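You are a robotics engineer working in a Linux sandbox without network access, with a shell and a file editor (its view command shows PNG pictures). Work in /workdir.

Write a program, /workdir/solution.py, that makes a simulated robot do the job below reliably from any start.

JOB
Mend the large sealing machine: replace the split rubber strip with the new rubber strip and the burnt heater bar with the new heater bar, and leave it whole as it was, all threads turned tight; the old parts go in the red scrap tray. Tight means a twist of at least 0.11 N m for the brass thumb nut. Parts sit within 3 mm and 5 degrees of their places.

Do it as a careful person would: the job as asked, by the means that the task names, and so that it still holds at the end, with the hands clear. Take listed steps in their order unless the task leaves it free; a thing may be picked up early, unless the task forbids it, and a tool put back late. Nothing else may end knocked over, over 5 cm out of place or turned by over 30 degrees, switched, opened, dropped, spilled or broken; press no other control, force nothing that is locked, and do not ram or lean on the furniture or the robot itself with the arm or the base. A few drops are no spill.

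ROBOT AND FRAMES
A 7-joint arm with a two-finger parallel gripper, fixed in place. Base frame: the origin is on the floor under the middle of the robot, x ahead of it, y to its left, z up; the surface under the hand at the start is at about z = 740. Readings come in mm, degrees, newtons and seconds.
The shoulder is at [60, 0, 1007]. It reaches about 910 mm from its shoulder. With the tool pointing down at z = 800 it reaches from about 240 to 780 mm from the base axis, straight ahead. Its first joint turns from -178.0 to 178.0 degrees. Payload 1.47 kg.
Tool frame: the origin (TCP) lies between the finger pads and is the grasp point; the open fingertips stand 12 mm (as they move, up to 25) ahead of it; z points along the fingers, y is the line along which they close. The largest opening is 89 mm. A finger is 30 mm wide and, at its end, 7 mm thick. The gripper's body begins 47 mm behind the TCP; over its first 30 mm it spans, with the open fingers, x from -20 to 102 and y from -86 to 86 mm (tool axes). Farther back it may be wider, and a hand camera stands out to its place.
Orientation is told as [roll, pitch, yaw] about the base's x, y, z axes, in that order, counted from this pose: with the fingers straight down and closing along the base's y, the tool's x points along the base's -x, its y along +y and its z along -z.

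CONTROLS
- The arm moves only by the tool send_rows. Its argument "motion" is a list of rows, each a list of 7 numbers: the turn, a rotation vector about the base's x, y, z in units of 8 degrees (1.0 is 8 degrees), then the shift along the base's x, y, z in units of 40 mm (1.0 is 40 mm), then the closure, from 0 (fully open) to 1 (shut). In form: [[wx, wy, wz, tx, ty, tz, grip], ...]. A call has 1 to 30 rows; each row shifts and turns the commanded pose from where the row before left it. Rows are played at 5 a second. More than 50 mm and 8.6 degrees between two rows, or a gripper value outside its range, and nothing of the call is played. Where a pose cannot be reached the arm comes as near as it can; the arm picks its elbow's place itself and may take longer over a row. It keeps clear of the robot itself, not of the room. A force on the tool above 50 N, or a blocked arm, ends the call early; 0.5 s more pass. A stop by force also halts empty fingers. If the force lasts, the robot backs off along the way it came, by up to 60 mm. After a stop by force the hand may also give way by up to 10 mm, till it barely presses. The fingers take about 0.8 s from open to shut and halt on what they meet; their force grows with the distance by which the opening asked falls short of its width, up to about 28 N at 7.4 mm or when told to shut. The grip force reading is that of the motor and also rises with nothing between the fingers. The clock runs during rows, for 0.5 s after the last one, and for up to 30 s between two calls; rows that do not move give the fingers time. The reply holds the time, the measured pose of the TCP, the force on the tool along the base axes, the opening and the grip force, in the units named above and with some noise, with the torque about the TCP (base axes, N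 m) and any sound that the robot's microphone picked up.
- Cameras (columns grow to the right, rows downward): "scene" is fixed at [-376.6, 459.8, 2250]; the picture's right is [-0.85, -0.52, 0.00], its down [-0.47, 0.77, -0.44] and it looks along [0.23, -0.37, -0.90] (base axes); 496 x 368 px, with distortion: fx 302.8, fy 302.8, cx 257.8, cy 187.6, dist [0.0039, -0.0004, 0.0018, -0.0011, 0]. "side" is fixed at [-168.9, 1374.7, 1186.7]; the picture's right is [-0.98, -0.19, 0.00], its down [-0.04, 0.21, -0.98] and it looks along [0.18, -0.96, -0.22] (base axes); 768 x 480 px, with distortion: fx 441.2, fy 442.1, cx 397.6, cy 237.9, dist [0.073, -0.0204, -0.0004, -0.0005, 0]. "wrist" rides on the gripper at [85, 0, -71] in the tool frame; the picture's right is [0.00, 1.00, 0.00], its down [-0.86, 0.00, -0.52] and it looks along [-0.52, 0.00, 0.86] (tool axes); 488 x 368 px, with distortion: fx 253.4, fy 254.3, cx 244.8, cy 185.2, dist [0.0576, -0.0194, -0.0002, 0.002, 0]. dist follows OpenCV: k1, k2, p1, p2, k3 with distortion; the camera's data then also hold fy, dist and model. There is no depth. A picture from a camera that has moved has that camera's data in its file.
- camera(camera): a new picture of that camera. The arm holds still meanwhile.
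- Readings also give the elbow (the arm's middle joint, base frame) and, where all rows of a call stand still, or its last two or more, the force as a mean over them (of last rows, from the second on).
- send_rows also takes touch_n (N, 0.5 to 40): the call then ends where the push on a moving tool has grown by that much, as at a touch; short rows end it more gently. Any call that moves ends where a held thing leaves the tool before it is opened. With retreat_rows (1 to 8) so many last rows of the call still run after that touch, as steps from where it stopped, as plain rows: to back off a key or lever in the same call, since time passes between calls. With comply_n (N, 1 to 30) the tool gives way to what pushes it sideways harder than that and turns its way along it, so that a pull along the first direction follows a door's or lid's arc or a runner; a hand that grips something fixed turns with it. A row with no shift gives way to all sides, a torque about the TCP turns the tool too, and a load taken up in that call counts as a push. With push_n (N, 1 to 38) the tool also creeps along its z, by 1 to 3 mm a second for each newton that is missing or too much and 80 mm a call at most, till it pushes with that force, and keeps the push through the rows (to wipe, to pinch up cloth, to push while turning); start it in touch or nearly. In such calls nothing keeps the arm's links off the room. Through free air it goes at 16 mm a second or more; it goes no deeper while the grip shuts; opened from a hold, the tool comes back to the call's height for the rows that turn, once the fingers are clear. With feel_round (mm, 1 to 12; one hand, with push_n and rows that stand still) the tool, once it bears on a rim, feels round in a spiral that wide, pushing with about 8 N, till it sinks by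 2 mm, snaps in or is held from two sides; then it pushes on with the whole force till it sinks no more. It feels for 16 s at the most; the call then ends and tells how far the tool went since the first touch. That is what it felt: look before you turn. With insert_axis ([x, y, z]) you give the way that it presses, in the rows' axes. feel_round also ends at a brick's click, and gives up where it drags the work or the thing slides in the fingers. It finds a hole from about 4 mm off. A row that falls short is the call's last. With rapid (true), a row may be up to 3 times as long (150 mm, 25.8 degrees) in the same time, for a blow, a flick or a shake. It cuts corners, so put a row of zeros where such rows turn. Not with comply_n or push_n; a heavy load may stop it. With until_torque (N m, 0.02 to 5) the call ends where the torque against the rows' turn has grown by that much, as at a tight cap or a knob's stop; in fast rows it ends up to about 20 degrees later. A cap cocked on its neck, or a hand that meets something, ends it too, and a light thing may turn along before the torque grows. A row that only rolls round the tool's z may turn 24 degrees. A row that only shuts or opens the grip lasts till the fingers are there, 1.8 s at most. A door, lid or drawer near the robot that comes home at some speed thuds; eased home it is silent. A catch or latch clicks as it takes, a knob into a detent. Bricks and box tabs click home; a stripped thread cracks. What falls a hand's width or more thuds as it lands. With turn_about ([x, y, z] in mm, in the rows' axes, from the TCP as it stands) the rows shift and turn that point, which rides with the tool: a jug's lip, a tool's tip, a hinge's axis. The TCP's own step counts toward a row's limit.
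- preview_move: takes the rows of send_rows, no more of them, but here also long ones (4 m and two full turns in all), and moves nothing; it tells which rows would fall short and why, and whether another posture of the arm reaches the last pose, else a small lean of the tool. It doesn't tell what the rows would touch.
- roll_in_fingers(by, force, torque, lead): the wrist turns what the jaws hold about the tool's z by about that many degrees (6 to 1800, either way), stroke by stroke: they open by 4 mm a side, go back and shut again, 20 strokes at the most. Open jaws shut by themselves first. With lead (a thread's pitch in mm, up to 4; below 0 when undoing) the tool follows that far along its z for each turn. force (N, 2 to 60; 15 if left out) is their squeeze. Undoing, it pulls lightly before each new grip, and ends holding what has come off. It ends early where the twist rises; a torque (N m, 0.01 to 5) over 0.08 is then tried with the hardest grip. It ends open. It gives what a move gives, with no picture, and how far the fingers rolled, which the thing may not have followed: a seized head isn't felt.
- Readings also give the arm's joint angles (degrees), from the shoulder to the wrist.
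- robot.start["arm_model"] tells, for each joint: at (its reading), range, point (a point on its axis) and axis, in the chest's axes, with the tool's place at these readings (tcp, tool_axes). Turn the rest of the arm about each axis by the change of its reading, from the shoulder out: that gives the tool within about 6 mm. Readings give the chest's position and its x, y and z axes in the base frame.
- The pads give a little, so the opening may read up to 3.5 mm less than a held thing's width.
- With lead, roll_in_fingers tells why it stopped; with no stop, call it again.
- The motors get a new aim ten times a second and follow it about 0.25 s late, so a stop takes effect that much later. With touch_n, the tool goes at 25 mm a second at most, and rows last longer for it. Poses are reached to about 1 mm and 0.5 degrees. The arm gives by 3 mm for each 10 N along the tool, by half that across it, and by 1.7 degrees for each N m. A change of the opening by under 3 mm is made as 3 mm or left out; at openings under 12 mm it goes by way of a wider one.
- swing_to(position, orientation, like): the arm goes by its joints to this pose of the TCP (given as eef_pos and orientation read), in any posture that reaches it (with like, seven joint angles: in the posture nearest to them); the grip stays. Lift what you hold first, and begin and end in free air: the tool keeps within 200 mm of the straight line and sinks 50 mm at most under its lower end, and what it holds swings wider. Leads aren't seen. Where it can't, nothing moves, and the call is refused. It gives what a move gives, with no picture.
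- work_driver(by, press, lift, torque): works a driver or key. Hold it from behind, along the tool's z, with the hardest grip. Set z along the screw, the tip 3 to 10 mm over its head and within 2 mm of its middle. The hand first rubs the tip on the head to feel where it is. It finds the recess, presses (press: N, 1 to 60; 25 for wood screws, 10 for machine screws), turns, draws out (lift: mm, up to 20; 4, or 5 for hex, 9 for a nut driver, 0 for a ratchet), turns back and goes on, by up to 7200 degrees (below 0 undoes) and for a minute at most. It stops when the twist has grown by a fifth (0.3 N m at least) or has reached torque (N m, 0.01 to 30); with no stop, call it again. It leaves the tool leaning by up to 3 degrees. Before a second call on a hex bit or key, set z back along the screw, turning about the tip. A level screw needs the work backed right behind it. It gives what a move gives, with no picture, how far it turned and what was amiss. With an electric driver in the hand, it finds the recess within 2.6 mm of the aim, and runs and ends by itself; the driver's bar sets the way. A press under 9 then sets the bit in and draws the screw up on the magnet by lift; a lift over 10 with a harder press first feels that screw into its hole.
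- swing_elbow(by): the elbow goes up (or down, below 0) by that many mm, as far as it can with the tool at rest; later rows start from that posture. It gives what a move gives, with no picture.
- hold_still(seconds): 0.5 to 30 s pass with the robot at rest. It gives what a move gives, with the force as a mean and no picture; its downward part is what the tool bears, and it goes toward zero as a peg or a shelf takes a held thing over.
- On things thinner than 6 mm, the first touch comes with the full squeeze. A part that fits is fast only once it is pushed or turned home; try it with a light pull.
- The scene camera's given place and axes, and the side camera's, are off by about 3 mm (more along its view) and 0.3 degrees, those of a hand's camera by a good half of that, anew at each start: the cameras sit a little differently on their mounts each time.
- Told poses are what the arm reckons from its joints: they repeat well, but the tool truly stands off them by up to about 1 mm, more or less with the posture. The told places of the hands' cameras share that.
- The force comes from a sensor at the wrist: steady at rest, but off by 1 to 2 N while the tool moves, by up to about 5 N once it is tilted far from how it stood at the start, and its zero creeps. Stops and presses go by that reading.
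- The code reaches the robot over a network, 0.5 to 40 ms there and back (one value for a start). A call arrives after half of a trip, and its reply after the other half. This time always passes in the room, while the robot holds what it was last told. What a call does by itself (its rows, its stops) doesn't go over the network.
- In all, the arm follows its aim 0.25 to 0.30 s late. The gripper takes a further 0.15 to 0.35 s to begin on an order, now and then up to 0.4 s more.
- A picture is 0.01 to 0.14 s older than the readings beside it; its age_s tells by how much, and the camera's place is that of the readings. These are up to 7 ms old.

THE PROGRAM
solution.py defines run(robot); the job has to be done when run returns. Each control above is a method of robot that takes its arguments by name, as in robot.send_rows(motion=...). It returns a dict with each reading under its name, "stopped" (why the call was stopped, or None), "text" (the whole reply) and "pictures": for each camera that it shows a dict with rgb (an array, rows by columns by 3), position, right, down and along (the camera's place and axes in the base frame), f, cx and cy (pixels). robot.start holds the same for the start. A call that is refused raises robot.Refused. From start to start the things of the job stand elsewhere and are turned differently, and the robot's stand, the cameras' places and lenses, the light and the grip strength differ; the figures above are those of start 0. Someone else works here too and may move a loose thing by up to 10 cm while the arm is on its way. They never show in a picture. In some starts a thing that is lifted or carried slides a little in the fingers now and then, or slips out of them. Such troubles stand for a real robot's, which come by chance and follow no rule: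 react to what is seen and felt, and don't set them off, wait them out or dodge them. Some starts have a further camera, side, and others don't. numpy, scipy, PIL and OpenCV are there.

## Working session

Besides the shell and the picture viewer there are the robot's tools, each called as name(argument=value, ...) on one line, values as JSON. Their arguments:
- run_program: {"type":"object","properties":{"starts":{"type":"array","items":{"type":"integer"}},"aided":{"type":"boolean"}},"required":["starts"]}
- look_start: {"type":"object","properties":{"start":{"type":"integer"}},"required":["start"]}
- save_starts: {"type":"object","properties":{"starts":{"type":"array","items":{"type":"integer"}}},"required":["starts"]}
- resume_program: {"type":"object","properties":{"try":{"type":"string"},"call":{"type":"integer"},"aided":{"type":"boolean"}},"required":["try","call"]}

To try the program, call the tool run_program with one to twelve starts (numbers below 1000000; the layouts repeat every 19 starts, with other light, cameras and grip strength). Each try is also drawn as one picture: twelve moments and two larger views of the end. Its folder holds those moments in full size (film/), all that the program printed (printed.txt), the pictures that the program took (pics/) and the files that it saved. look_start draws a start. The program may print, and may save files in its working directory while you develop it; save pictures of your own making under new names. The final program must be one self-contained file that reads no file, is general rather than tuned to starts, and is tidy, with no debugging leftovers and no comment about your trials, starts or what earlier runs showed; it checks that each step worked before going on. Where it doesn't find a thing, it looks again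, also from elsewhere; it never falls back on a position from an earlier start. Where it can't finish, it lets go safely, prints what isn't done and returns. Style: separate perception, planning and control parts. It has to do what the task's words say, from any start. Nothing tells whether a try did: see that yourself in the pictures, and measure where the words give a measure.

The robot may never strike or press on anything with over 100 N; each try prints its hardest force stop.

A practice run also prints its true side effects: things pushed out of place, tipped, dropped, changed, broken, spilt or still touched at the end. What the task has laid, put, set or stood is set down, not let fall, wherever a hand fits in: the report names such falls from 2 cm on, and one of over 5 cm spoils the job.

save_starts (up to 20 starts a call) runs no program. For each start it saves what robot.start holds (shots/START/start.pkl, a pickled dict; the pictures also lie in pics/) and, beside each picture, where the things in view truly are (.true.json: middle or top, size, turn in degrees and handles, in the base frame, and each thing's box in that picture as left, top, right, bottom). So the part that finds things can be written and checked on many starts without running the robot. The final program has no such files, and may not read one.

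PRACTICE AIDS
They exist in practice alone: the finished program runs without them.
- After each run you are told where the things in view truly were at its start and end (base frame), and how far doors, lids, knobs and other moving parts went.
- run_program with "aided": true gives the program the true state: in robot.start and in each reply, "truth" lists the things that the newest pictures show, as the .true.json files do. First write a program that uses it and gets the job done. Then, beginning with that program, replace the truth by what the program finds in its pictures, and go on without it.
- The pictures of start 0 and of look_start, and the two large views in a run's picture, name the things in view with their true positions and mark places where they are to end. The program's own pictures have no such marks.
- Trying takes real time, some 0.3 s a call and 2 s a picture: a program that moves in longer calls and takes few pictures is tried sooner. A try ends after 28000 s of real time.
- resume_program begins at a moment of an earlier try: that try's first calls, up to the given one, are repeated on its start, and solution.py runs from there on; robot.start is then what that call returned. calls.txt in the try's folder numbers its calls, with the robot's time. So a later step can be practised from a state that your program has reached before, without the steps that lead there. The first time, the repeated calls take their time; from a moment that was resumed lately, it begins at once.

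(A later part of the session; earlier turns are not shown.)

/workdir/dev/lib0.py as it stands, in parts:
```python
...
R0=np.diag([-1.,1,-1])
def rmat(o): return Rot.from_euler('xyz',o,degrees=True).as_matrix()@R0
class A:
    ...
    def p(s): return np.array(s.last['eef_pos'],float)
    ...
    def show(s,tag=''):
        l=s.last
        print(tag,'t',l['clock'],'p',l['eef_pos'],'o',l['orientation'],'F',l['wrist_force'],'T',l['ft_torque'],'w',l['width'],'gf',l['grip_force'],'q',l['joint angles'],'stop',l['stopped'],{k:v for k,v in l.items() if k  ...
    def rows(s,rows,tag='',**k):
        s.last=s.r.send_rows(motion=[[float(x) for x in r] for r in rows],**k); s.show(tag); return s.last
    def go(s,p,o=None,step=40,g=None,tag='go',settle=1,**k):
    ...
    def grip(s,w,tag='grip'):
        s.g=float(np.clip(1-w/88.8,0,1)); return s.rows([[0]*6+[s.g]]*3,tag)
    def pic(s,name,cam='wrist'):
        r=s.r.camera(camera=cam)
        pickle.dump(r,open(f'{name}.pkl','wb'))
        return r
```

View /workdir/dev/a.png

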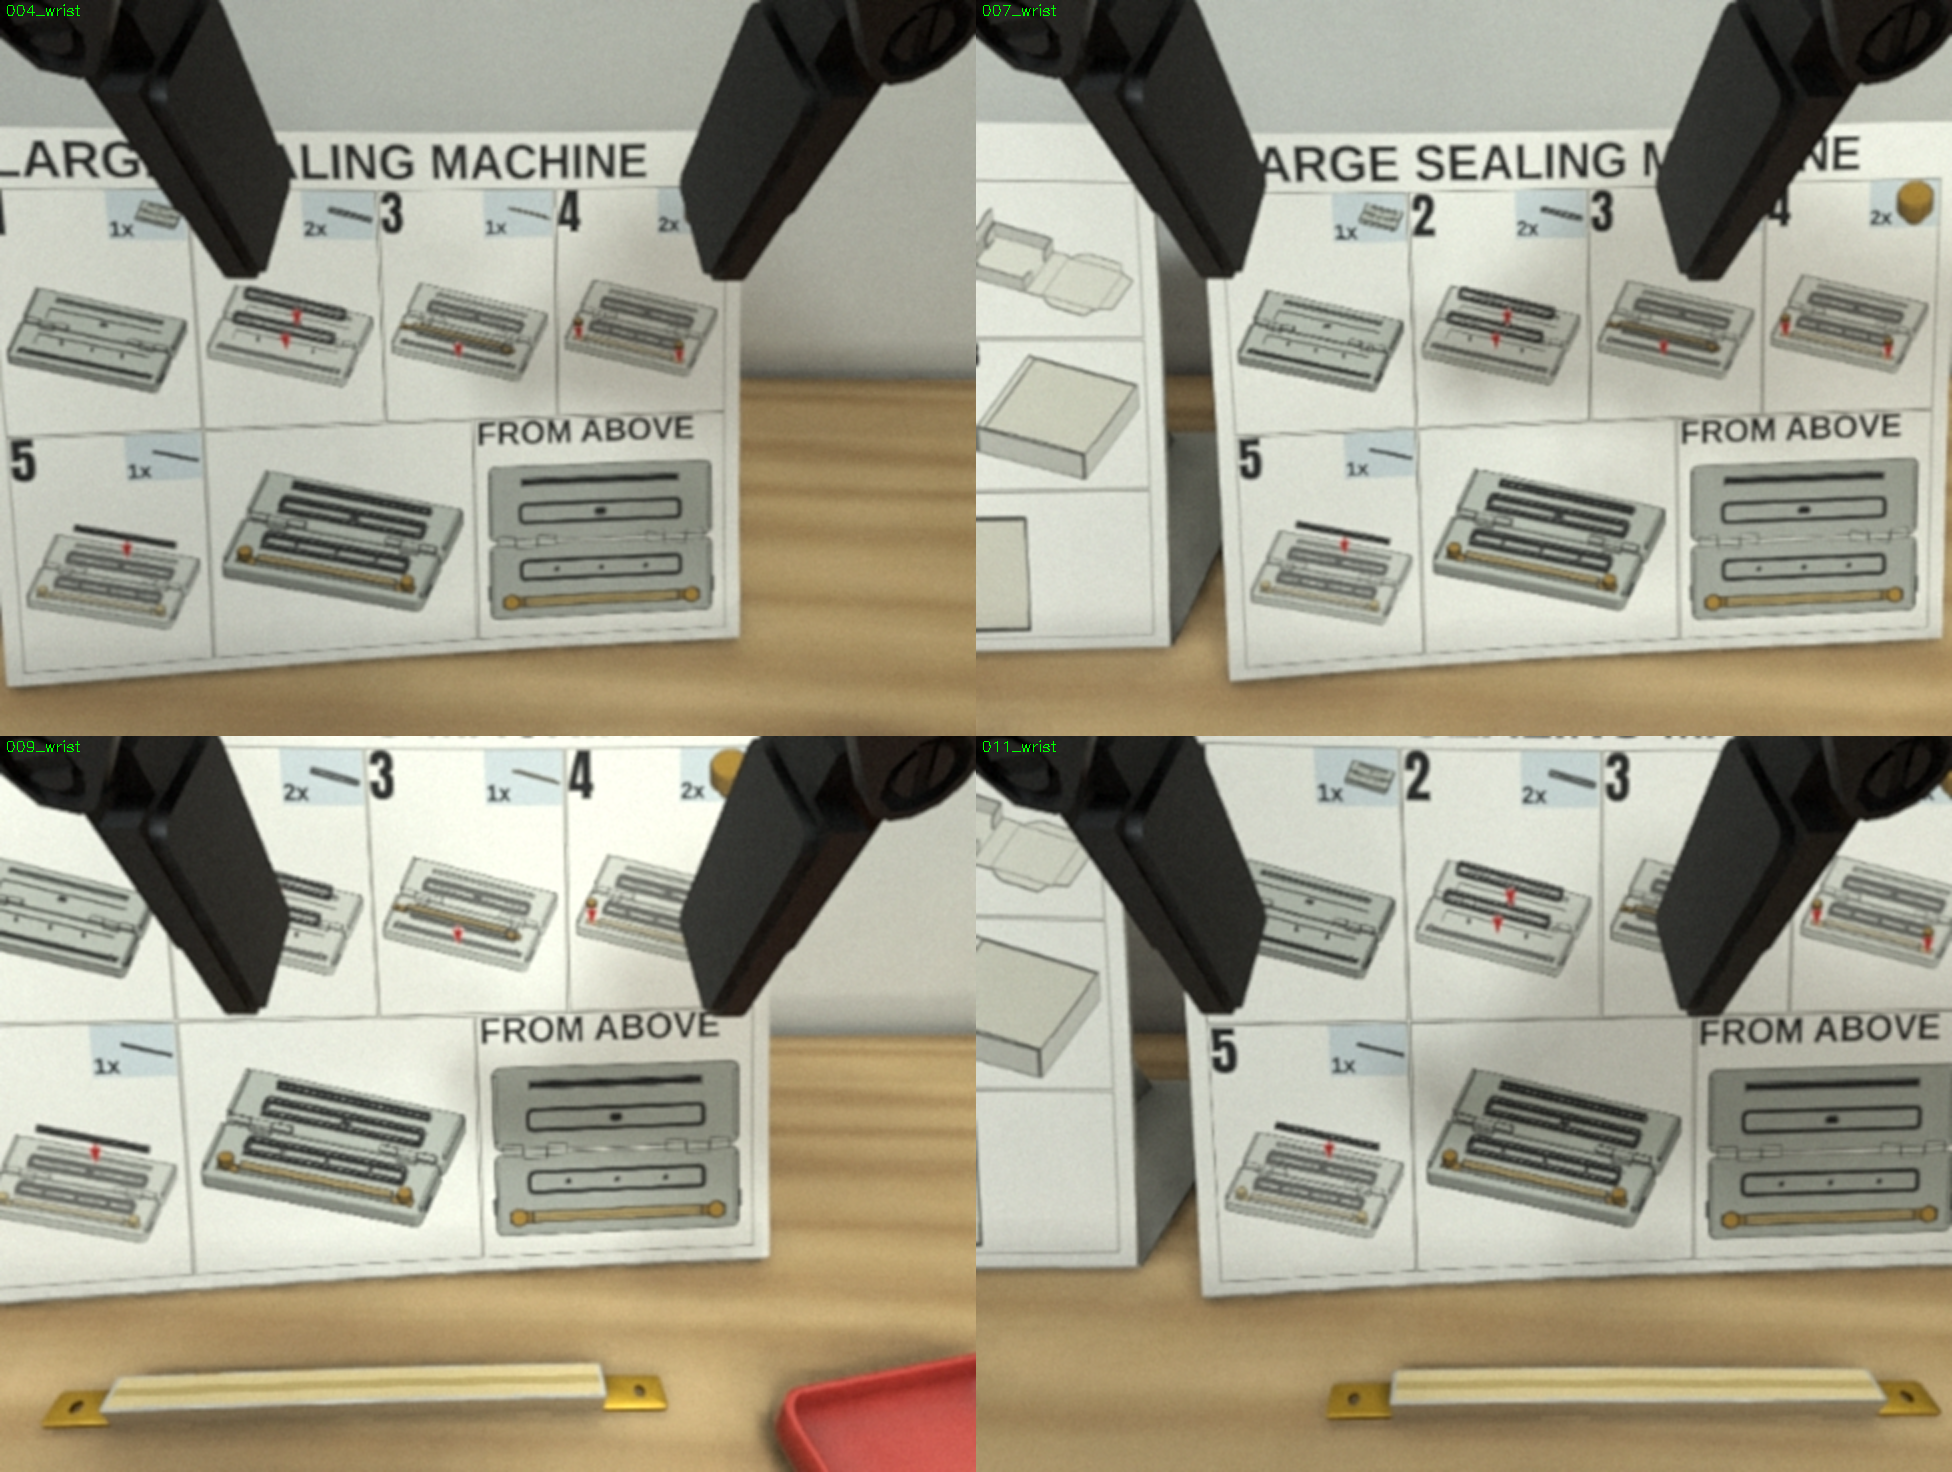

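View /workdir/dev/b.png

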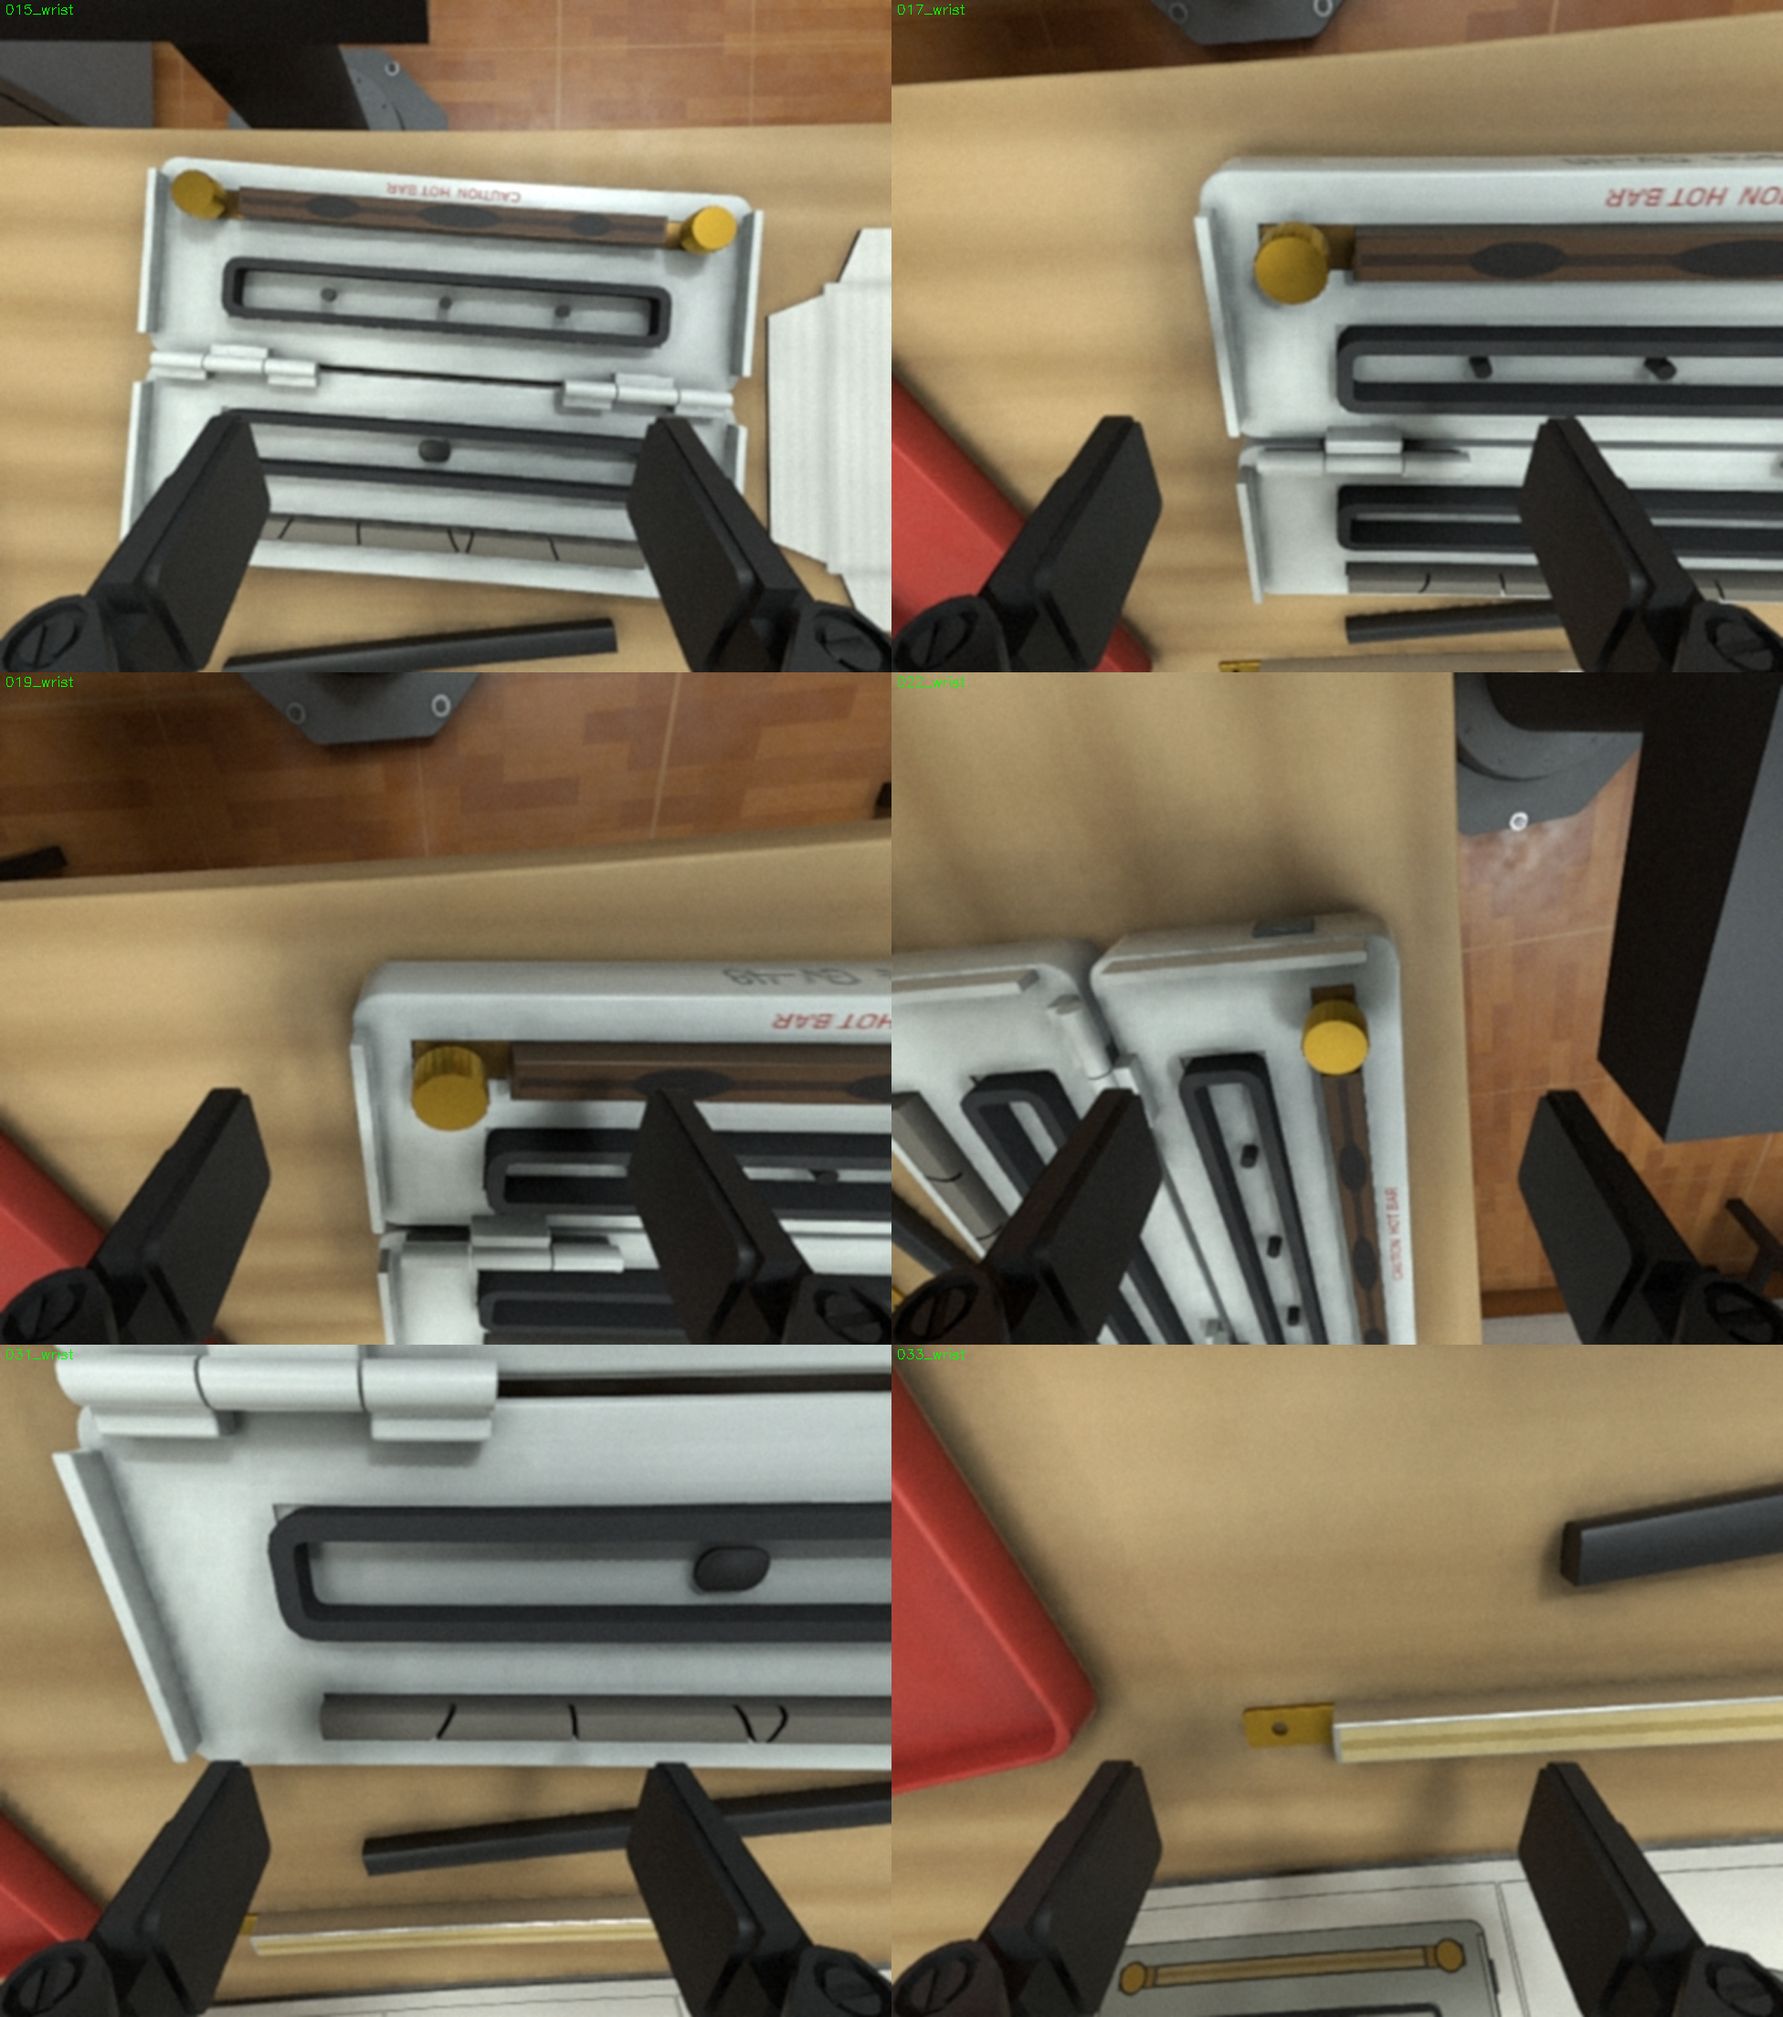

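```bash
cd /workdir; grep -o '{"name": "leaflet"[^}]*}' -h shots/*/pics/*.true.json | sort -u; grep -o '{"name": "new rubber strip"[^}]*}' -h shots/{2,3,14,15,16,18}/pics/000_scene.true.json
cat >> dev/lib0.py <<'E'
def truth(r,name):
    return [t for t in r.get('truth',[]) if t['name']==name]
def orient(R):
    return list(Rot.from_matrix(R@R0).as_euler('xyz',degrees=True))
def tool(yaw,tilt=0,roll=0):
    return orient(rmat([0,0,yaw])@Rot.from_euler('yx',[tilt,roll],degrees=True).as_matrix())
def _show(s,tag=''):
    l=s.last
    ex={k:v for k,v in l.items() if k not in('clock','eef_pos','orientation','wrist_force','ft_torque','width','grip_force','joint angles','stopped','text','pictures','elbow','chest position','chest axes','truth','arm_model',"joints allow a turn about the tool's z of")}
    print(tag,l['clock'],'p',l['eef_pos'],'o',l['orientation'],'F',l['wrist_force'],'T',l['ft_torque'],'w',l['width'],'gf',l['grip_force'],'q',[round(x) for x in l['joint angles']],l['stopped'] or '',ex or '')
A.show=_show
def _swing(s,p,yaw):
    az=np.degrees(np.arctan2(p[1],p[0]-60)); q7=(az-yaw)%360-180
    s.last=s.r.swing_to(position=[float(x) for x in p],orientation=[0,0,float(yaw)],like=[float(az),0,0,100,0,80,float(q7)]); s.show('swing')
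A.swing=_swing
E
cat > solution.py <<'E'
import sys; sys.path.insert(0,'/workdir/dev')
import numpy as np, os
from lib0 import *
def run(robot):
    a=A(robot)
    T=robot.start
    print([t for t in T['truth'] if t['name']=='leaflet'])
    a.swing([420,250,1000],-90)
    a.pic('o0')
    for nm,L,z in [('new rubber strip',105,778),('new heater bar',120,778),('split rubber strip',105,805)]:
        t=truth(T,nm)[0]; c=np.array(t['centre']); y=t['yaw']; y=(y+180)%180-180
        u=np.array([np.cos(np.radians(y)),np.sin(np.radians(y)),0]) # toward -y
        e=c-u*L
        a.go([*(e+u*30)[:2],860],tool(y))
        a.go([*(e+u*45)[:2],z+8],tool(y,-30)); a.pic(nm[:5]+nm[-3:]+'a')
        a.go([*(e+u*60)[:2],z],tool(y,-10)); a.pic(nm[:5]+nm[-3:]+'b')
        a.go([*(e+u*30)[:2],860],tool(y))
E
python3 -c "
import sys; sys.path.insert(0,'dev')
from lib0 import *
R=rmat(tool(-90,-30)); print(R@[85,0,-71], R@[-.52,0,.86])"
```

```text
{"name": "leaflet", "centre": [749.0, 158.0, 873.0], "size": [420.0, 193.0, 265.0], "yaw": -87.0, "tilt": 0, "foot_top_z": [740.0, 1005.0], "box": [121, 257, 385, 375]}
{"name": "leaflet", "centre": [749.0, 158.0, 873.0], "size": [420.0, 193.0, 265.0], "yaw": -87.0, "tilt": 0, "foot_top_z": [740.0, 1005.0], "box": [14, 154, 104, 260]}
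{"name": "leaflet", "centre": [749.0, 158.0, 873.0], "size": [420.0, 193.0, 265.0], "yaw": -87.0, "tilt": 0, "foot_top_z": [740.0, 1005.0], "box": [21, 161, 196, 300]}
{"name": "leaflet", "centre": [853.0, 178.0, 873.0], "size": [420.0, 193.0, 265.0], "yaw": -82.0, "tilt": 0, "foot_top_z": [740.0, 1005.0], "box": [218, 230, 496, 377]}
{"name": "leaflet", "centre": [853.0, 178.0, 873.0], "size": [420.0, 193.0, 265.0], "yaw": -82.0, "tilt": 0, "foot_top_z": [740.0, 1005.0], "box": [22, 96, 113, 198]}
{"name": "leaflet", "centre": [853.0, 178.0, 873.0], "size": [420.0, 193.0, 265.0], "yaw": -82.0, "tilt": 0, "foot_top_z": [740.0, 1005.0], "box": [50, 171, 194, 266]}
{"name": "new rubber strip", "centre": [534.0, 214.0, 745.0], "size": [210.0, 11.0, 14.0], "yaw": -84.0, "tilt": 90, "foot_top_z": [740.0, 751.0], "box": [112, 219, 120, 254]}
{"name": "new rubber strip", "centre": [764.0, 300.0, 745.0], "size": [210.0, 11.0, 14.0], "yaw": -107.0, "tilt": 90, "foot_top_z": [740.0, 751.0], "box": [96, 202, 122, 241]}
{"name": "new rubber strip", "centre": [452.0, 553.0, 745.0], "size": [210.0, 11.0, 14.0], "yaw": 145.0, "tilt": 90, "foot_top_z": [740.0, 751.0], "box": [109, 242, 116, 288]}
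{"name": "new rubber strip", "centre": [748.0, 264.0, 745.0], "size": [210.0, 11.0, 14.0], "yaw": 95.0, "tilt": 90, "foot_top_z": [740.0, 751.0], "box": [88, 181, 113, 215]}
{"name": "new rubber strip", "centre": [495.0, 130.0, 745.0], "size": [210.0, 11.0, 14.0], "yaw": 23.0, "tilt": 90, "foot_top_z": [740.0, 751.0], "box": [146, 185, 174, 191]}
{"name": "new rubber strip", "centre": [422.0, 589.0, 745.0], "size": [210.0, 11.0, 14.0], "yaw": -45.0, "tilt": 90, "foot_top_z": [740.0, 751.0], "box": [107, 269, 116, 325]}
[-9.43689571e-15  1.09112159e+02  1.89878037e+01] [ 5.77315973e-17 -8.80333210e-01 -4.84781847e-01]
```

run_program(starts=[2,6], aided=true)

```text
start 2: the program ran to its end; ended at 20 s after 20 calls; force stops 0; side effects: none; picture: runs/004_start2/film.png
truly, at the start (base frame, mm): large vacuum sealer middle [333.0, 229.0, 758.0], turned -94.0 degrees; new heater bar middle [593.0, 154.0, 746.0], turned -89.0 degrees; brass thumb nut middle [314.0, 353.0, 773.0], turned -94.0 degrees; brass thumb nut middle [296.0, 109.0, 773.0], turned -94.0 degrees; foam ring middle [347.0, 228.0, 768.0], turned -94.0 degrees; foam ring middle [423.0, 223.0, 768.0], turned -94.0 degrees; new rubber strip middle [534.0, 214.0, 745.0], turned -84.0 degrees; split rubber strip middle [464.0, 220.0, 767.0], turned -94.0 degrees; burnt heater bar middle [305.0, 231.0, 767.0], turned -94.0 degrees; scrap top [443.0, -98.0, 744.0], turned -80.0 degrees; large sealer lid middle [436.0, 222.0, 752.0], turned to 180.0 degrees (shut 0.0, open 180.0); red scrap tray middle [443.0, -98.0, 751.0], turned -80.0 degrees; white card box lid flap middle [413.0, 419.0, 741.0], turned to 0.0 degrees (shut 90.0, open 0.0); leaflet middle [749.0, 158.0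, 873.0], turned -87.0 degrees; white card box right lid wing middle [322.0, 498.0, 741.0], turned to 0.0 degrees (shut 90.0, open 0.0)
truly, at the end (base frame, mm): large vacuum sealer middle [333.0, 229.0, 758.0], turned -94.0 degrees; new heater bar middle [593.0, 154.0, 746.0], turned -89.0 degrees; brass thumb nut middle [314.0, 353.0, 773.0], turned -94.0 degrees; brass thumb nut middle [296.0, 109.0, 773.0], turned -94.0 degrees; foam ring middle [347.0, 228.0, 768.0], turned -94.0 degrees; foam ring middle [423.0, 223.0, 768.0], turned -94.0 degrees; new rubber strip middle [534.0, 214.0, 745.0], turned -84.0 degrees; split rubber strip middle [464.0, 220.0, 767.0], turned -94.0 degrees; burnt heater bar middle [305.0, 231.0, 767.0], turned -94.0 degrees; scrap top [443.0, -98.0, 744.0], turned -80.0 degrees; large sealer lid middle [436.0, 222.0, 752.0], turned to 180.0 degrees (shut 0.0, open 180.0); white card box lid flap middle [413.0, 419.0, 741.0], turned to 0.0 degrees (shut 90.0, open 0.0); white card box left lid wing middle [504.0, 498.0, 741.0], turned to 0.0 degrees (shut 90.0, open 0.0); white card box lid middle [413.0, 500.0, 741.0], turned to 0.0 degrees (shut 90.0, open 0.0); green carton middle [583.0, 490.0, 748.0], turned -85.0 degrees; white card box right lid wing middle [322.0, 498.0, 741.0], turned to 0.0 degrees (shut 90.0, open 0.0)
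truly, parts that move: large sealer lid turns from 0 (shut) to 180 (open) degrees: 180 at the start, 180 to 180 on the way, 180 at the end; white card box lid flap turns from 90 (shut) to 0 (open) degrees: 0 at the start, 0 to 0 on the way, 0 at the end; white card box right lid wing turns from 90 (shut) to 0 (open) degrees: 0 at the start, 0 to 0 on the way, 0 at the end; white card box lid turns from 90 (shut) to 0 (open) degrees: 0 at the start, 0 to 0 on the way, 0 at the end; white card box left lid wing turns from 90 (shut) to 0 (open) degrees: 0 at the start, 0 to 0 on the way, 0 at the end
[{'name': 'leaflet', 'centre': [749.0, 158.0, 873.0], 'size': [420.0, 193.0, 265.0], 'yaw': -87.0, 'tilt': 0, 'foot_top_z': [740.0, 1005.0]}]
swing 2.4 p [420.5, 250.4, 1000.0] o [-0.1, -0.2, -90.3] F [0.1, 0.0, 0.0] T [0.01, 0.0, 0.01] w 88.8 gf 0.2 q [38, -7, -3, 119, 0, 68, -54]  
go 4.2 p [525.5, 287.7, 859.3] o [0.2, 0.3, -83.6] F [-0.1, -0.1, -0.2] T [0.01, -0.01, 0.0] w 88.8 gf 0.0 q [35, 21, -3, 108, 2, 51, -66]  
go 5.7 p [528.4, 274.3, 786.6] o [0.0, -29.9, -84.1] F [0.0, -0.5, -0.8] T [0.02, -0.03, -0.01] w 88.8 gf 0.1 q [48, 40, -10, 92, -20, 66, -46]  
go 7.1 p [528.9, 259.0, 778.3] o [-0.1, -10.1, -83.9] F [0.2, -0.1, -0.2] T [0.02, 0.02, -0.01] w 88.8 gf 0.1 q [36, 30, -5, 108, -9, 46, -58]  
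go 8.5 p [526.5, 287.5, 860.1] o [0.1, -0.3, -83.9] F [0.0, -0.1, 0.0] T [0.01, 0.0, 0.0] w 88.8 gf 0.1 q [32, 22, 0, 107, 0, 51, -64]  
go 9.6 p [591.4, 244.4, 859.2] o [0.0, 0.1, -89.3] F [-0.2, 0.0, 0.0] T [-0.01, -0.02, 0.0] w 88.8 gf 0.0 q [26, 28, -2, 97, 1, 55, -67]  
go 11.2 p [591.7, 229.0, 786.2] o [-0.1, -29.7, -88.8] F [0.1, -0.3, -1.0] T [-0.02, -0.01, -0.02] w 88.8 gf 0.0 q [40, 46, -10, 82, -19, 69, -50]  
go 12.5 p [591.9, 213.9, 778.6] o [0.1, -10.0, -89.2] F [0.0, 0.1, -0.4] T [-0.01, 0.0, 0.0] w 88.8 gf 0.1 q [30, 36, -6, 98, -8, 50, -61]  
go 13.9 p [591.1, 244.4, 860.1] o [-0.1, -0.2, -89.1] F [-0.1, 0.1, 0.1] T [-0.02, -0.01, 0.0] w 88.8 gf 0.1 q [25, 28, -1, 97, 0, 55, -66]  
go 15.4 p [469.3, 294.2, 858.8] o [0.1, -0.1, -93.6] F [0.2, 0.0, -0.2] T [0.0, 0.03, 0.0] w 88.8 gf 0.0 q [33, 14, 3, 118, -1, 48, -50]  
go 17.0 p [468.2, 279.8, 813.9] o [-0.1, -29.9, -94.2] F [-0.2, -0.4, -0.6] T [0.02, -0.04, 0.0] w 88.8 gf 0.1 q [46, 33, -3, 98, -19, 73, -33]  
go 18.4 p [466.5, 264.7, 804.8] o [0.0, -10.0, -94.1] F [-0.1, -0.2, 0.1] T [0.03, -0.01, 0.0] w 88.8 gf 0.2 q [36, 21, 0, 118, -10, 48, -43]  
go 19.5 p [469.3, 295.7, 860.0] o [0.1, -0.1, -93.8] F [-0.1, 0.0, 0.1] T [0.0, 0.0, 0.0] w 88.8 gf 0.0 q [33, 14, 3, 118, -1, 48, -50]

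start 6: the program ran to its end; ended at 23 s after 20 calls; force stops 0; side effects: none; picture: runs/004_start6/film.png
truly, at the start (base frame, mm): large vacuum sealer middle [423.0, 254.0, 758.0], turned -98.0 degrees; new heater bar middle [606.0, 170.0, 746.0], turned -89.0 degrees; brass thumb nut middle [412.0, 379.0, 773.0], turned -98.0 degrees; brass thumb nut middle [378.0, 137.0, 773.0], turned -98.0 degrees; foam ring middle [437.0, 252.0, 768.0], turned -98.0 degrees; foam ring middle [512.0, 241.0, 768.0], turned -98.0 degrees; new rubber strip middle [666.0, 177.0, 747.0], turned -94.0 degrees; split rubber strip middle [554.0, 235.0, 767.0], turned -98.0 degrees; burnt heater bar middle [395.0, 258.0, 767.0], turned -98.0 degrees; scrap top [514.0, -85.0, 744.0], turned -100.0 degrees; red scrap tray middle [514.0, -85.0, 751.0], turned -100.0 degrees; large sealer lid middle [525.0, 239.0, 752.0], turned to 180.0 degrees (shut 0.0, open 180.0)
truly, at the end (base frame, mm): large vacuum sealer middle [423.0, 254.0, 758.0], turned -98.0 degrees; new heater bar middle [606.0, 170.0, 746.0], turned -89.0 degrees; brass thumb nut middle [412.0, 378.0, 773.0], turned -98.0 degrees; brass thumb nut middle [378.0, 137.0, 773.0], turned -98.0 degrees; foam ring middle [437.0, 252.0, 768.0], turned -98.0 degrees; foam ring middle [512.0, 241.0, 768.0], turned -98.0 degrees; new rubber strip middle [666.0, 177.0, 747.0], turned -94.0 degrees; split rubber strip middle [554.0, 235.0, 767.0], turned -98.0 degrees; burnt heater bar middle [395.0, 258.0, 767.0], turned -98.0 degrees; large sealer lid middle [525.0, 239.0, 752.0], turned to 180.0 degrees (shut 0.0, open 180.0); white card box lid flap middle [463.0, 469.0, 741.0], turned to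 0.0 degrees (shut 90.0, open 0.0); green carton middle [633.0, 540.0, 748.0], turned -85.0 degrees; white card box left lid wing middle [554.0, 548.0, 741.0], turned to 0.0 degrees (shut 90.0, open 0.0); white card box lid middle [463.0, 550.0, 741.0], turned to 0.0 degrees (shut 90.0, open 0.0); leaflet middle [832.0, 178.0, 873.0], turned -102.0 degrees; white card box right lid wing middle [372.0, 548.0, 741.0], turned to 0.0 degrees (shut 90.0, open 0.0)
truly, parts that move: large sealer lid turns from 0 (shut) to 180 (open) degrees: 180 at the start, 180 to 180 on the way, 180 at the end; white card box lid flap turns from 90 (shut) to 0 (open) degrees: 0 at the start, 0 to 0 on the way, 0 at the end; white card box right lid wing turns from 90 (shut) to 0 (open) degrees: 0 at the start, 0 to 0 on the way, 0 at the end; white card box lid turns from 90 (shut) to 0 (open) degrees: 0 at the start, 0 to 0 on the way, 0 at the end; white card box left lid wing turns from 90 (shut) to 0 (open) degrees: 0 at the start, 0 to 0 on the way, 0 at the end
[]
swing 4.6 p [419.7, 249.9, 999.8] o [0.0, 0.0, -89.9] F [0.2, 0.0, 0.0] T [0.0, 0.02, 0.0] w 88.7 gf 0.0 q [34, -7, 0, 119, 0, 68, -55]  
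go 7.0 p [671.3, 251.1, 859.4] o [-0.3, -0.1, -94.0] F [0.2, -0.2, 0.0] T [0.03, 0.04, 0.0] w 88.7 gf 0.0 q [26, 45, -6, 70, 4, 66, -66]  
go 8.6 p [669.2, 237.2, 786.2] o [0.2, -29.9, -93.8] F [0.6, 0.3, -0.4] T [-0.05, 0.1, -0.04] w 88.7 gf 0.1 q [36, 70, -15, 41, -11, 87, -56]  
go 10.1 p [669.7, 221.3, 778.7] o [0.1, -10.2, -94.5] F [0.4, 0.0, -0.1] T [0.0, 0.06, -0.02] w 88.7 gf 0.0 q [28, 52, -8, 71, -3, 62, -61]  
go 11.5 p [671.6, 252.5, 860.5] o [-0.1, 0.1, -93.6] F [0.2, 0.0, 0.4] T [-0.01, 0.02, 0.01] w 88.7 gf 0.0 q [24, 44, -3, 70, 2, 65, -65]  
go 12.7 p [604.0, 260.0, 859.4] o [0.1, 0.3, -89.3] F [0.4, -0.3, 0.2] T [0.04, 0.06, 0.01] w 88.7 gf 0.0 q [29, 32, -4, 92, 3, 56, -67]  
go 14.3 p [605.7, 245.8, 791.3] o [-0.4, -30.1, -88.8] F [-2.0, 0.6, 7.9] T [-0.01, 0.49, -0.05] w 89.1 gf 0.1 q [42, 51, -12, 74, -16, 74, -52]  
go 15.7 p [602.3, 239.4, 785.1] o [-1.0, -9.1, -88.7] F [-8.2, 8.1, 18.8] T [0.31, 0.95, -0.31] w 90.1 gf 2.7 q [30, 40, -5, 91, -6, 54, -61]  
go 17.0 p [607.2, 249.6, 848.6] o [1.4, -1.0, -89.3] F [0.3, 0.1, 0.1] T [-0.01, 0.04, -0.01] w 88.7 gf 0.1 q [26, 32, -2, 94, -1, 54, -65]  
go 18.3 p [563.7, 309.0, 859.6] o [-0.2, -0.2, -97.9] F [-0.2, 0.0, 0.2] T [0.0, -0.03, 0.0] w 88.7 gf 0.0 q [32, 29, -1, 95, 1, 56, -51]  
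go 19.9 p [562.5, 294.5, 812.5] o [0.2, -29.9, -98.2] F [0.5, 0.4, 0.1] T [-0.04, 0.07, -0.03] w 88.7 gf 0.1 q [43, 50, -7, 69, -15, 83, -40]  
go 21.3 p [560.6, 279.5, 805.2] o [-0.2, -9.9, -98.0] F [0.3, -0.1, 0.0] T [0.02, 0.06, -0.01] w 88.7 gf 0.1 q [36, 35, -5, 94, -6, 57, -47]  
go 22.6 p [564.5, 309.5, 859.7] o [0.2, 0.1, -98.1] F [0.4, 0.2, 0.4] T [-0.04, 0.06, 0.0] w 88.7 gf 0.0 q [32, 29, -1, 95, 0, 55, -51]
```

```bash
cd /workdir; cat > dev/crop.py <<'E'
import sys,cv2,numpy as np
# crop.py out cols scale x0 y0 x1 y1 gamma files
out,cols,sc=sys.argv[1],int(sys.argv[2]),float(sys.argv[3]); x0,y0,x1,y1=map(int,sys.argv[4:8]); g=float(sys.argv[8])
ims=[]
for f in sys.argv[9:]:
    im=cv2.imread(f)[y0:y1,x0:x1]
    im=(255*(im/255.)**g).astype(np.uint8)
    im=cv2.resize(im,None,fx=sc,fy=sc,interpolation=cv2.INTER_CUBIC)
    cv2.putText(im,f.split('/')[-1][:-4],(5,15),0,0.5,(0,255,0),1)
    ims.append(im)
while len(ims)%cols: ims.append(np.zeros_like(ims[0]))
cv2.imwrite(out,np.vstack([np.hstack(ims[i:i+cols]) for i in range(0,len(ims),cols)]))
E
ls runs/004_start2/pics/*wrist.png | xargs -n1 basename | tr '\n' ' '; python3 dev/crop.py dev/a.png 4 3 165 40 325 260 0.6 $(ls runs/004_start2/pics/*wrist.png | tail -6) $(ls runs/004_start6/pics/*wrist.png | tail -6 | head -2)
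```

```text
000_wrist.png 002_wrist.png 006_wrist.png 008_wrist.png 013_wrist.png 015_wrist.png 020_wrist.png 022_wrist.png 
```

View /workdir/dev/a.png

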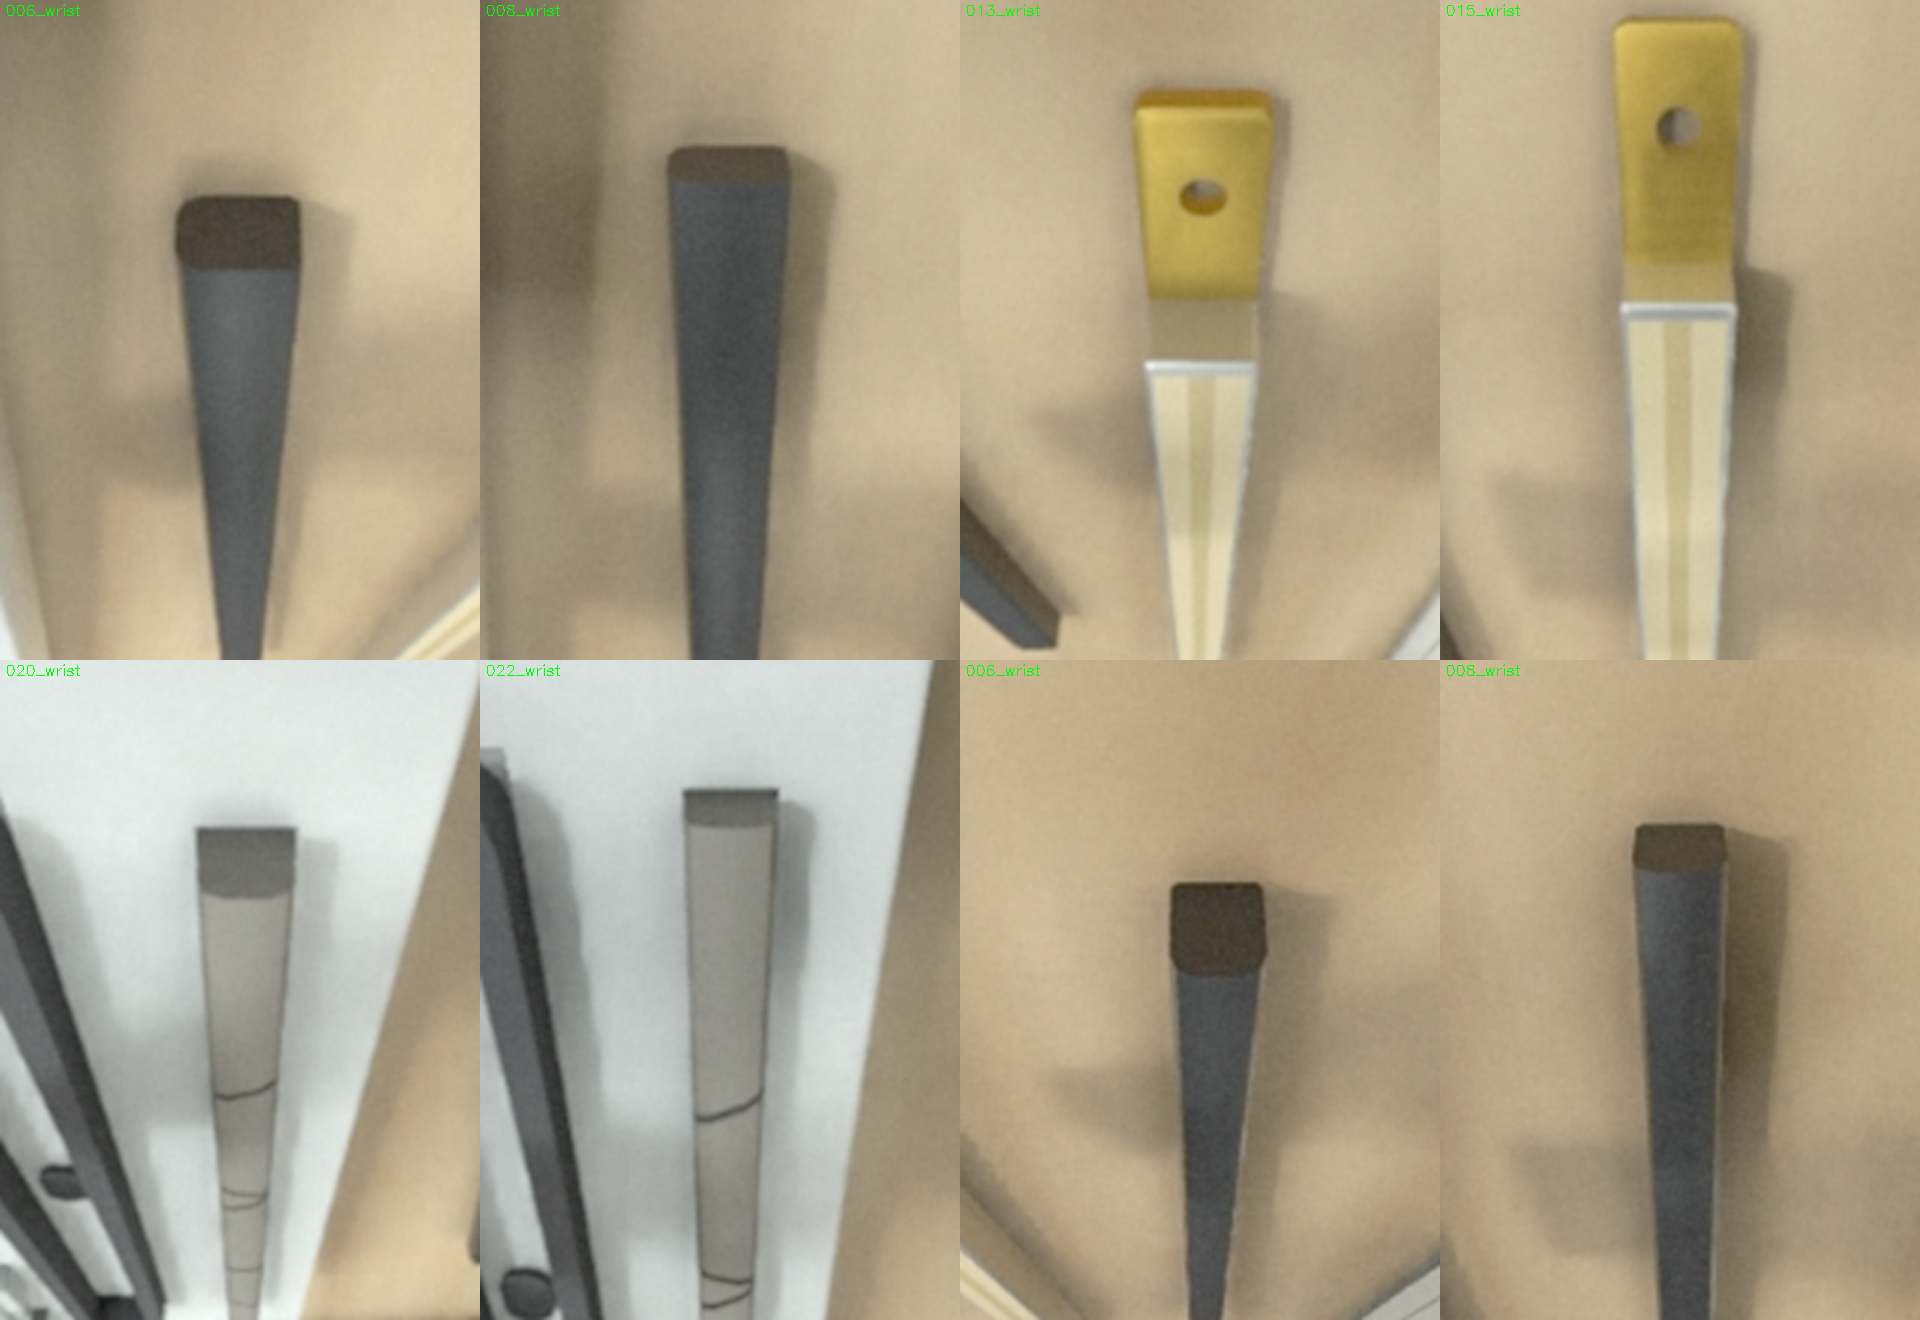

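```bash
cd /workdir; cat >> dev/lib0.py <<'E'
def frame(T):
    n=[np.array(t['centre']) for t in truth(T,'brass thumb nut')]
    n.sort(key=lambda p:p[1]); u=n[0]-n[1]; u[2]=0; u/=np.linalg.norm(u)
    yaw=np.degrees(np.arctan2(u[1],u[0])); v=np.array([-u[1],u[0],0]); c=(n[0]+n[1])/2; c[2]=0
    return c,u,v,yaw
def Z(p,z): return np.array([p[0],p[1],z],float)
def _touch(s,dz,n=3,step=2,tag='touch',**k):
    m=int(np.ceil(abs(dz)/step))
    return s.rows([[0,0,0,0,0,dz/m/40,s.g]]*m,tag,touch_n=n,**k)
A.touch=_touch
def _still(s,tag='still'):
    s.last=s.r.hold_still(seconds=0.6); s.show(tag)
A.still=_still
import builtins
_log=open('log.txt','w')
def print(*a,**k):
    builtins.print(*a,**k,file=_log); _log.flush()
E
cat > solution.py <<'E'
import sys; sys.path.insert(0,'/workdir/dev')
import numpy as np, os
from lib0 import *
def run(robot):
    a=A(robot)
    T=robot.start
    c,u,v,yaw=frame(T)
    a.swing([420,100,950],-90)
    P=np.array([390,50,0])
    for w in [88.8,60,40,30,20,12,0]:
        a.go(Z(P,780),[0,0,-90],g=1-w/88.8,settle=3,tag='w%d'%w)
        a.touch(-30,n=2,step=1.5); a.still()
    a.go(Z(P,830),[0,0,yaw])
    for off in [20,140]:
        a.go(Z(c+v*off,830)); a.go(Z(c+v*off,800)); a.touch(-20,n=2,step=1.5); a.still(); a.go(Z(c+v*off,830))
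    s=c+v*159.5
    a.go(Z(s,830),g=1-26/88.8,settle=3); a.go(Z(s,805)); a.touch(-24,n=2,step=1.5); a.still()
    a.go(a.p+[0,0,2.5]); a.pic('s0'); a.grip(0); a.still(); a.pic('s1')
    for i in range(10):
        a.rows([[0,0,0,0,0,2/40,1]],'pull'); print([t for t in a.last['truth'] if t['name'] in('split rubber strip','large sealer lid')])
    a.pic('s2'); a.pic('side','side')
E
```

```text
(no output)
```

run_program(starts=[6], aided=true)

```text
start 6: the program ran to its end; ended at 81 s after 54 calls; force stops 0; side effects: vs strip old is still touched; picture: runs/005_start6/film.png
truly, at the start (base frame, mm): large vacuum sealer middle [423.0, 254.0, 758.0], turned -98.0 degrees; new heater bar middle [606.0, 170.0, 746.0], turned -89.0 degrees; brass thumb nut middle [412.0, 379.0, 773.0], turned -98.0 degrees; brass thumb nut middle [378.0, 137.0, 773.0], turned -98.0 degrees; foam ring middle [437.0, 252.0, 768.0], turned -98.0 degrees; foam ring middle [512.0, 241.0, 768.0], turned -98.0 degrees; new rubber strip middle [666.0, 177.0, 747.0], turned -94.0 degrees; split rubber strip middle [554.0, 235.0, 767.0], turned -98.0 degrees; burnt heater bar middle [395.0, 258.0, 767.0], turned -98.0 degrees; scrap top [514.0, -85.0, 744.0], turned -100.0 degrees; red scrap tray middle [514.0, -85.0, 751.0], turned -100.0 degrees; large sealer lid middle [525.0, 239.0, 752.0], turned to 180.0 degrees (shut 0.0, open 180.0)
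truly, at the end (base frame, mm): large vacuum sealer middle [423.0, 254.0, 758.0], turned -98.0 degrees; new heater bar middle [606.0, 170.0, 746.0], turned -89.0 degrees; brass thumb nut middle [412.0, 378.0, 773.0], turned -98.0 degrees; brass thumb nut middle [378.0, 137.0, 773.0], turned -98.0 degrees; foam ring middle [437.0, 252.0, 768.0], turned -98.0 degrees; foam ring middle [512.0, 241.0, 776.0], turned -98.0 degrees; new rubber strip middle [666.0, 177.0, 747.0], turned -94.0 degrees; split rubber strip middle [553.0, 235.0, 783.0], turned -98.0 degrees; burnt heater bar middle [395.0, 258.0, 767.0], turned -98.0 degrees; large sealer lid middle [529.0, 239.0, 763.0], turned to 168.4 degrees (shut 0.0, open 180.0); white card box lid flap middle [463.0, 469.0, 741.0], turned to 0.0 degrees (shut 90.0, open 0.0); leaflet middle [832.0, 178.0, 873.0], turned -102.0 degrees; white card box left lid wing middle [554.0, 548.0, 741.0], turned to 0.0 degrees (shut 90.0, open 0.0); green carton middle [633.0, 540.0, 748.0], turned -85.0 degrees; red scrap tray middle [514.0, -85.0, 751.0], turned -100.0 degrees; white card box lid middle [463.0, 550.0, 741.0], turned to 0.0 degrees (shut 90.0, open 0.0)
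truly, parts that move: large sealer lid turns from 0 (shut) to 180 (open) degrees: 180 at the start, 168.4 to 180 on the way, 168.4 at the end; white card box lid flap turns from 90 (shut) to 0 (open) degrees: 0 at the start, 0 to 0 on the way, 0 at the end; white card box right lid wing turns from 90 (shut) to 0 (open) degrees: 0 at the start, 0 to 0 on the way, 0 at the end; white card box lid turns from 90 (shut) to 0 (open) degrees: 0 at the start, 0 to 0 on the way, 0 at the end; white card box left lid wing turns from 90 (shut) to 0 (open) degrees: 0 at the start, 0 to 0 on the way, 0 at the end
```

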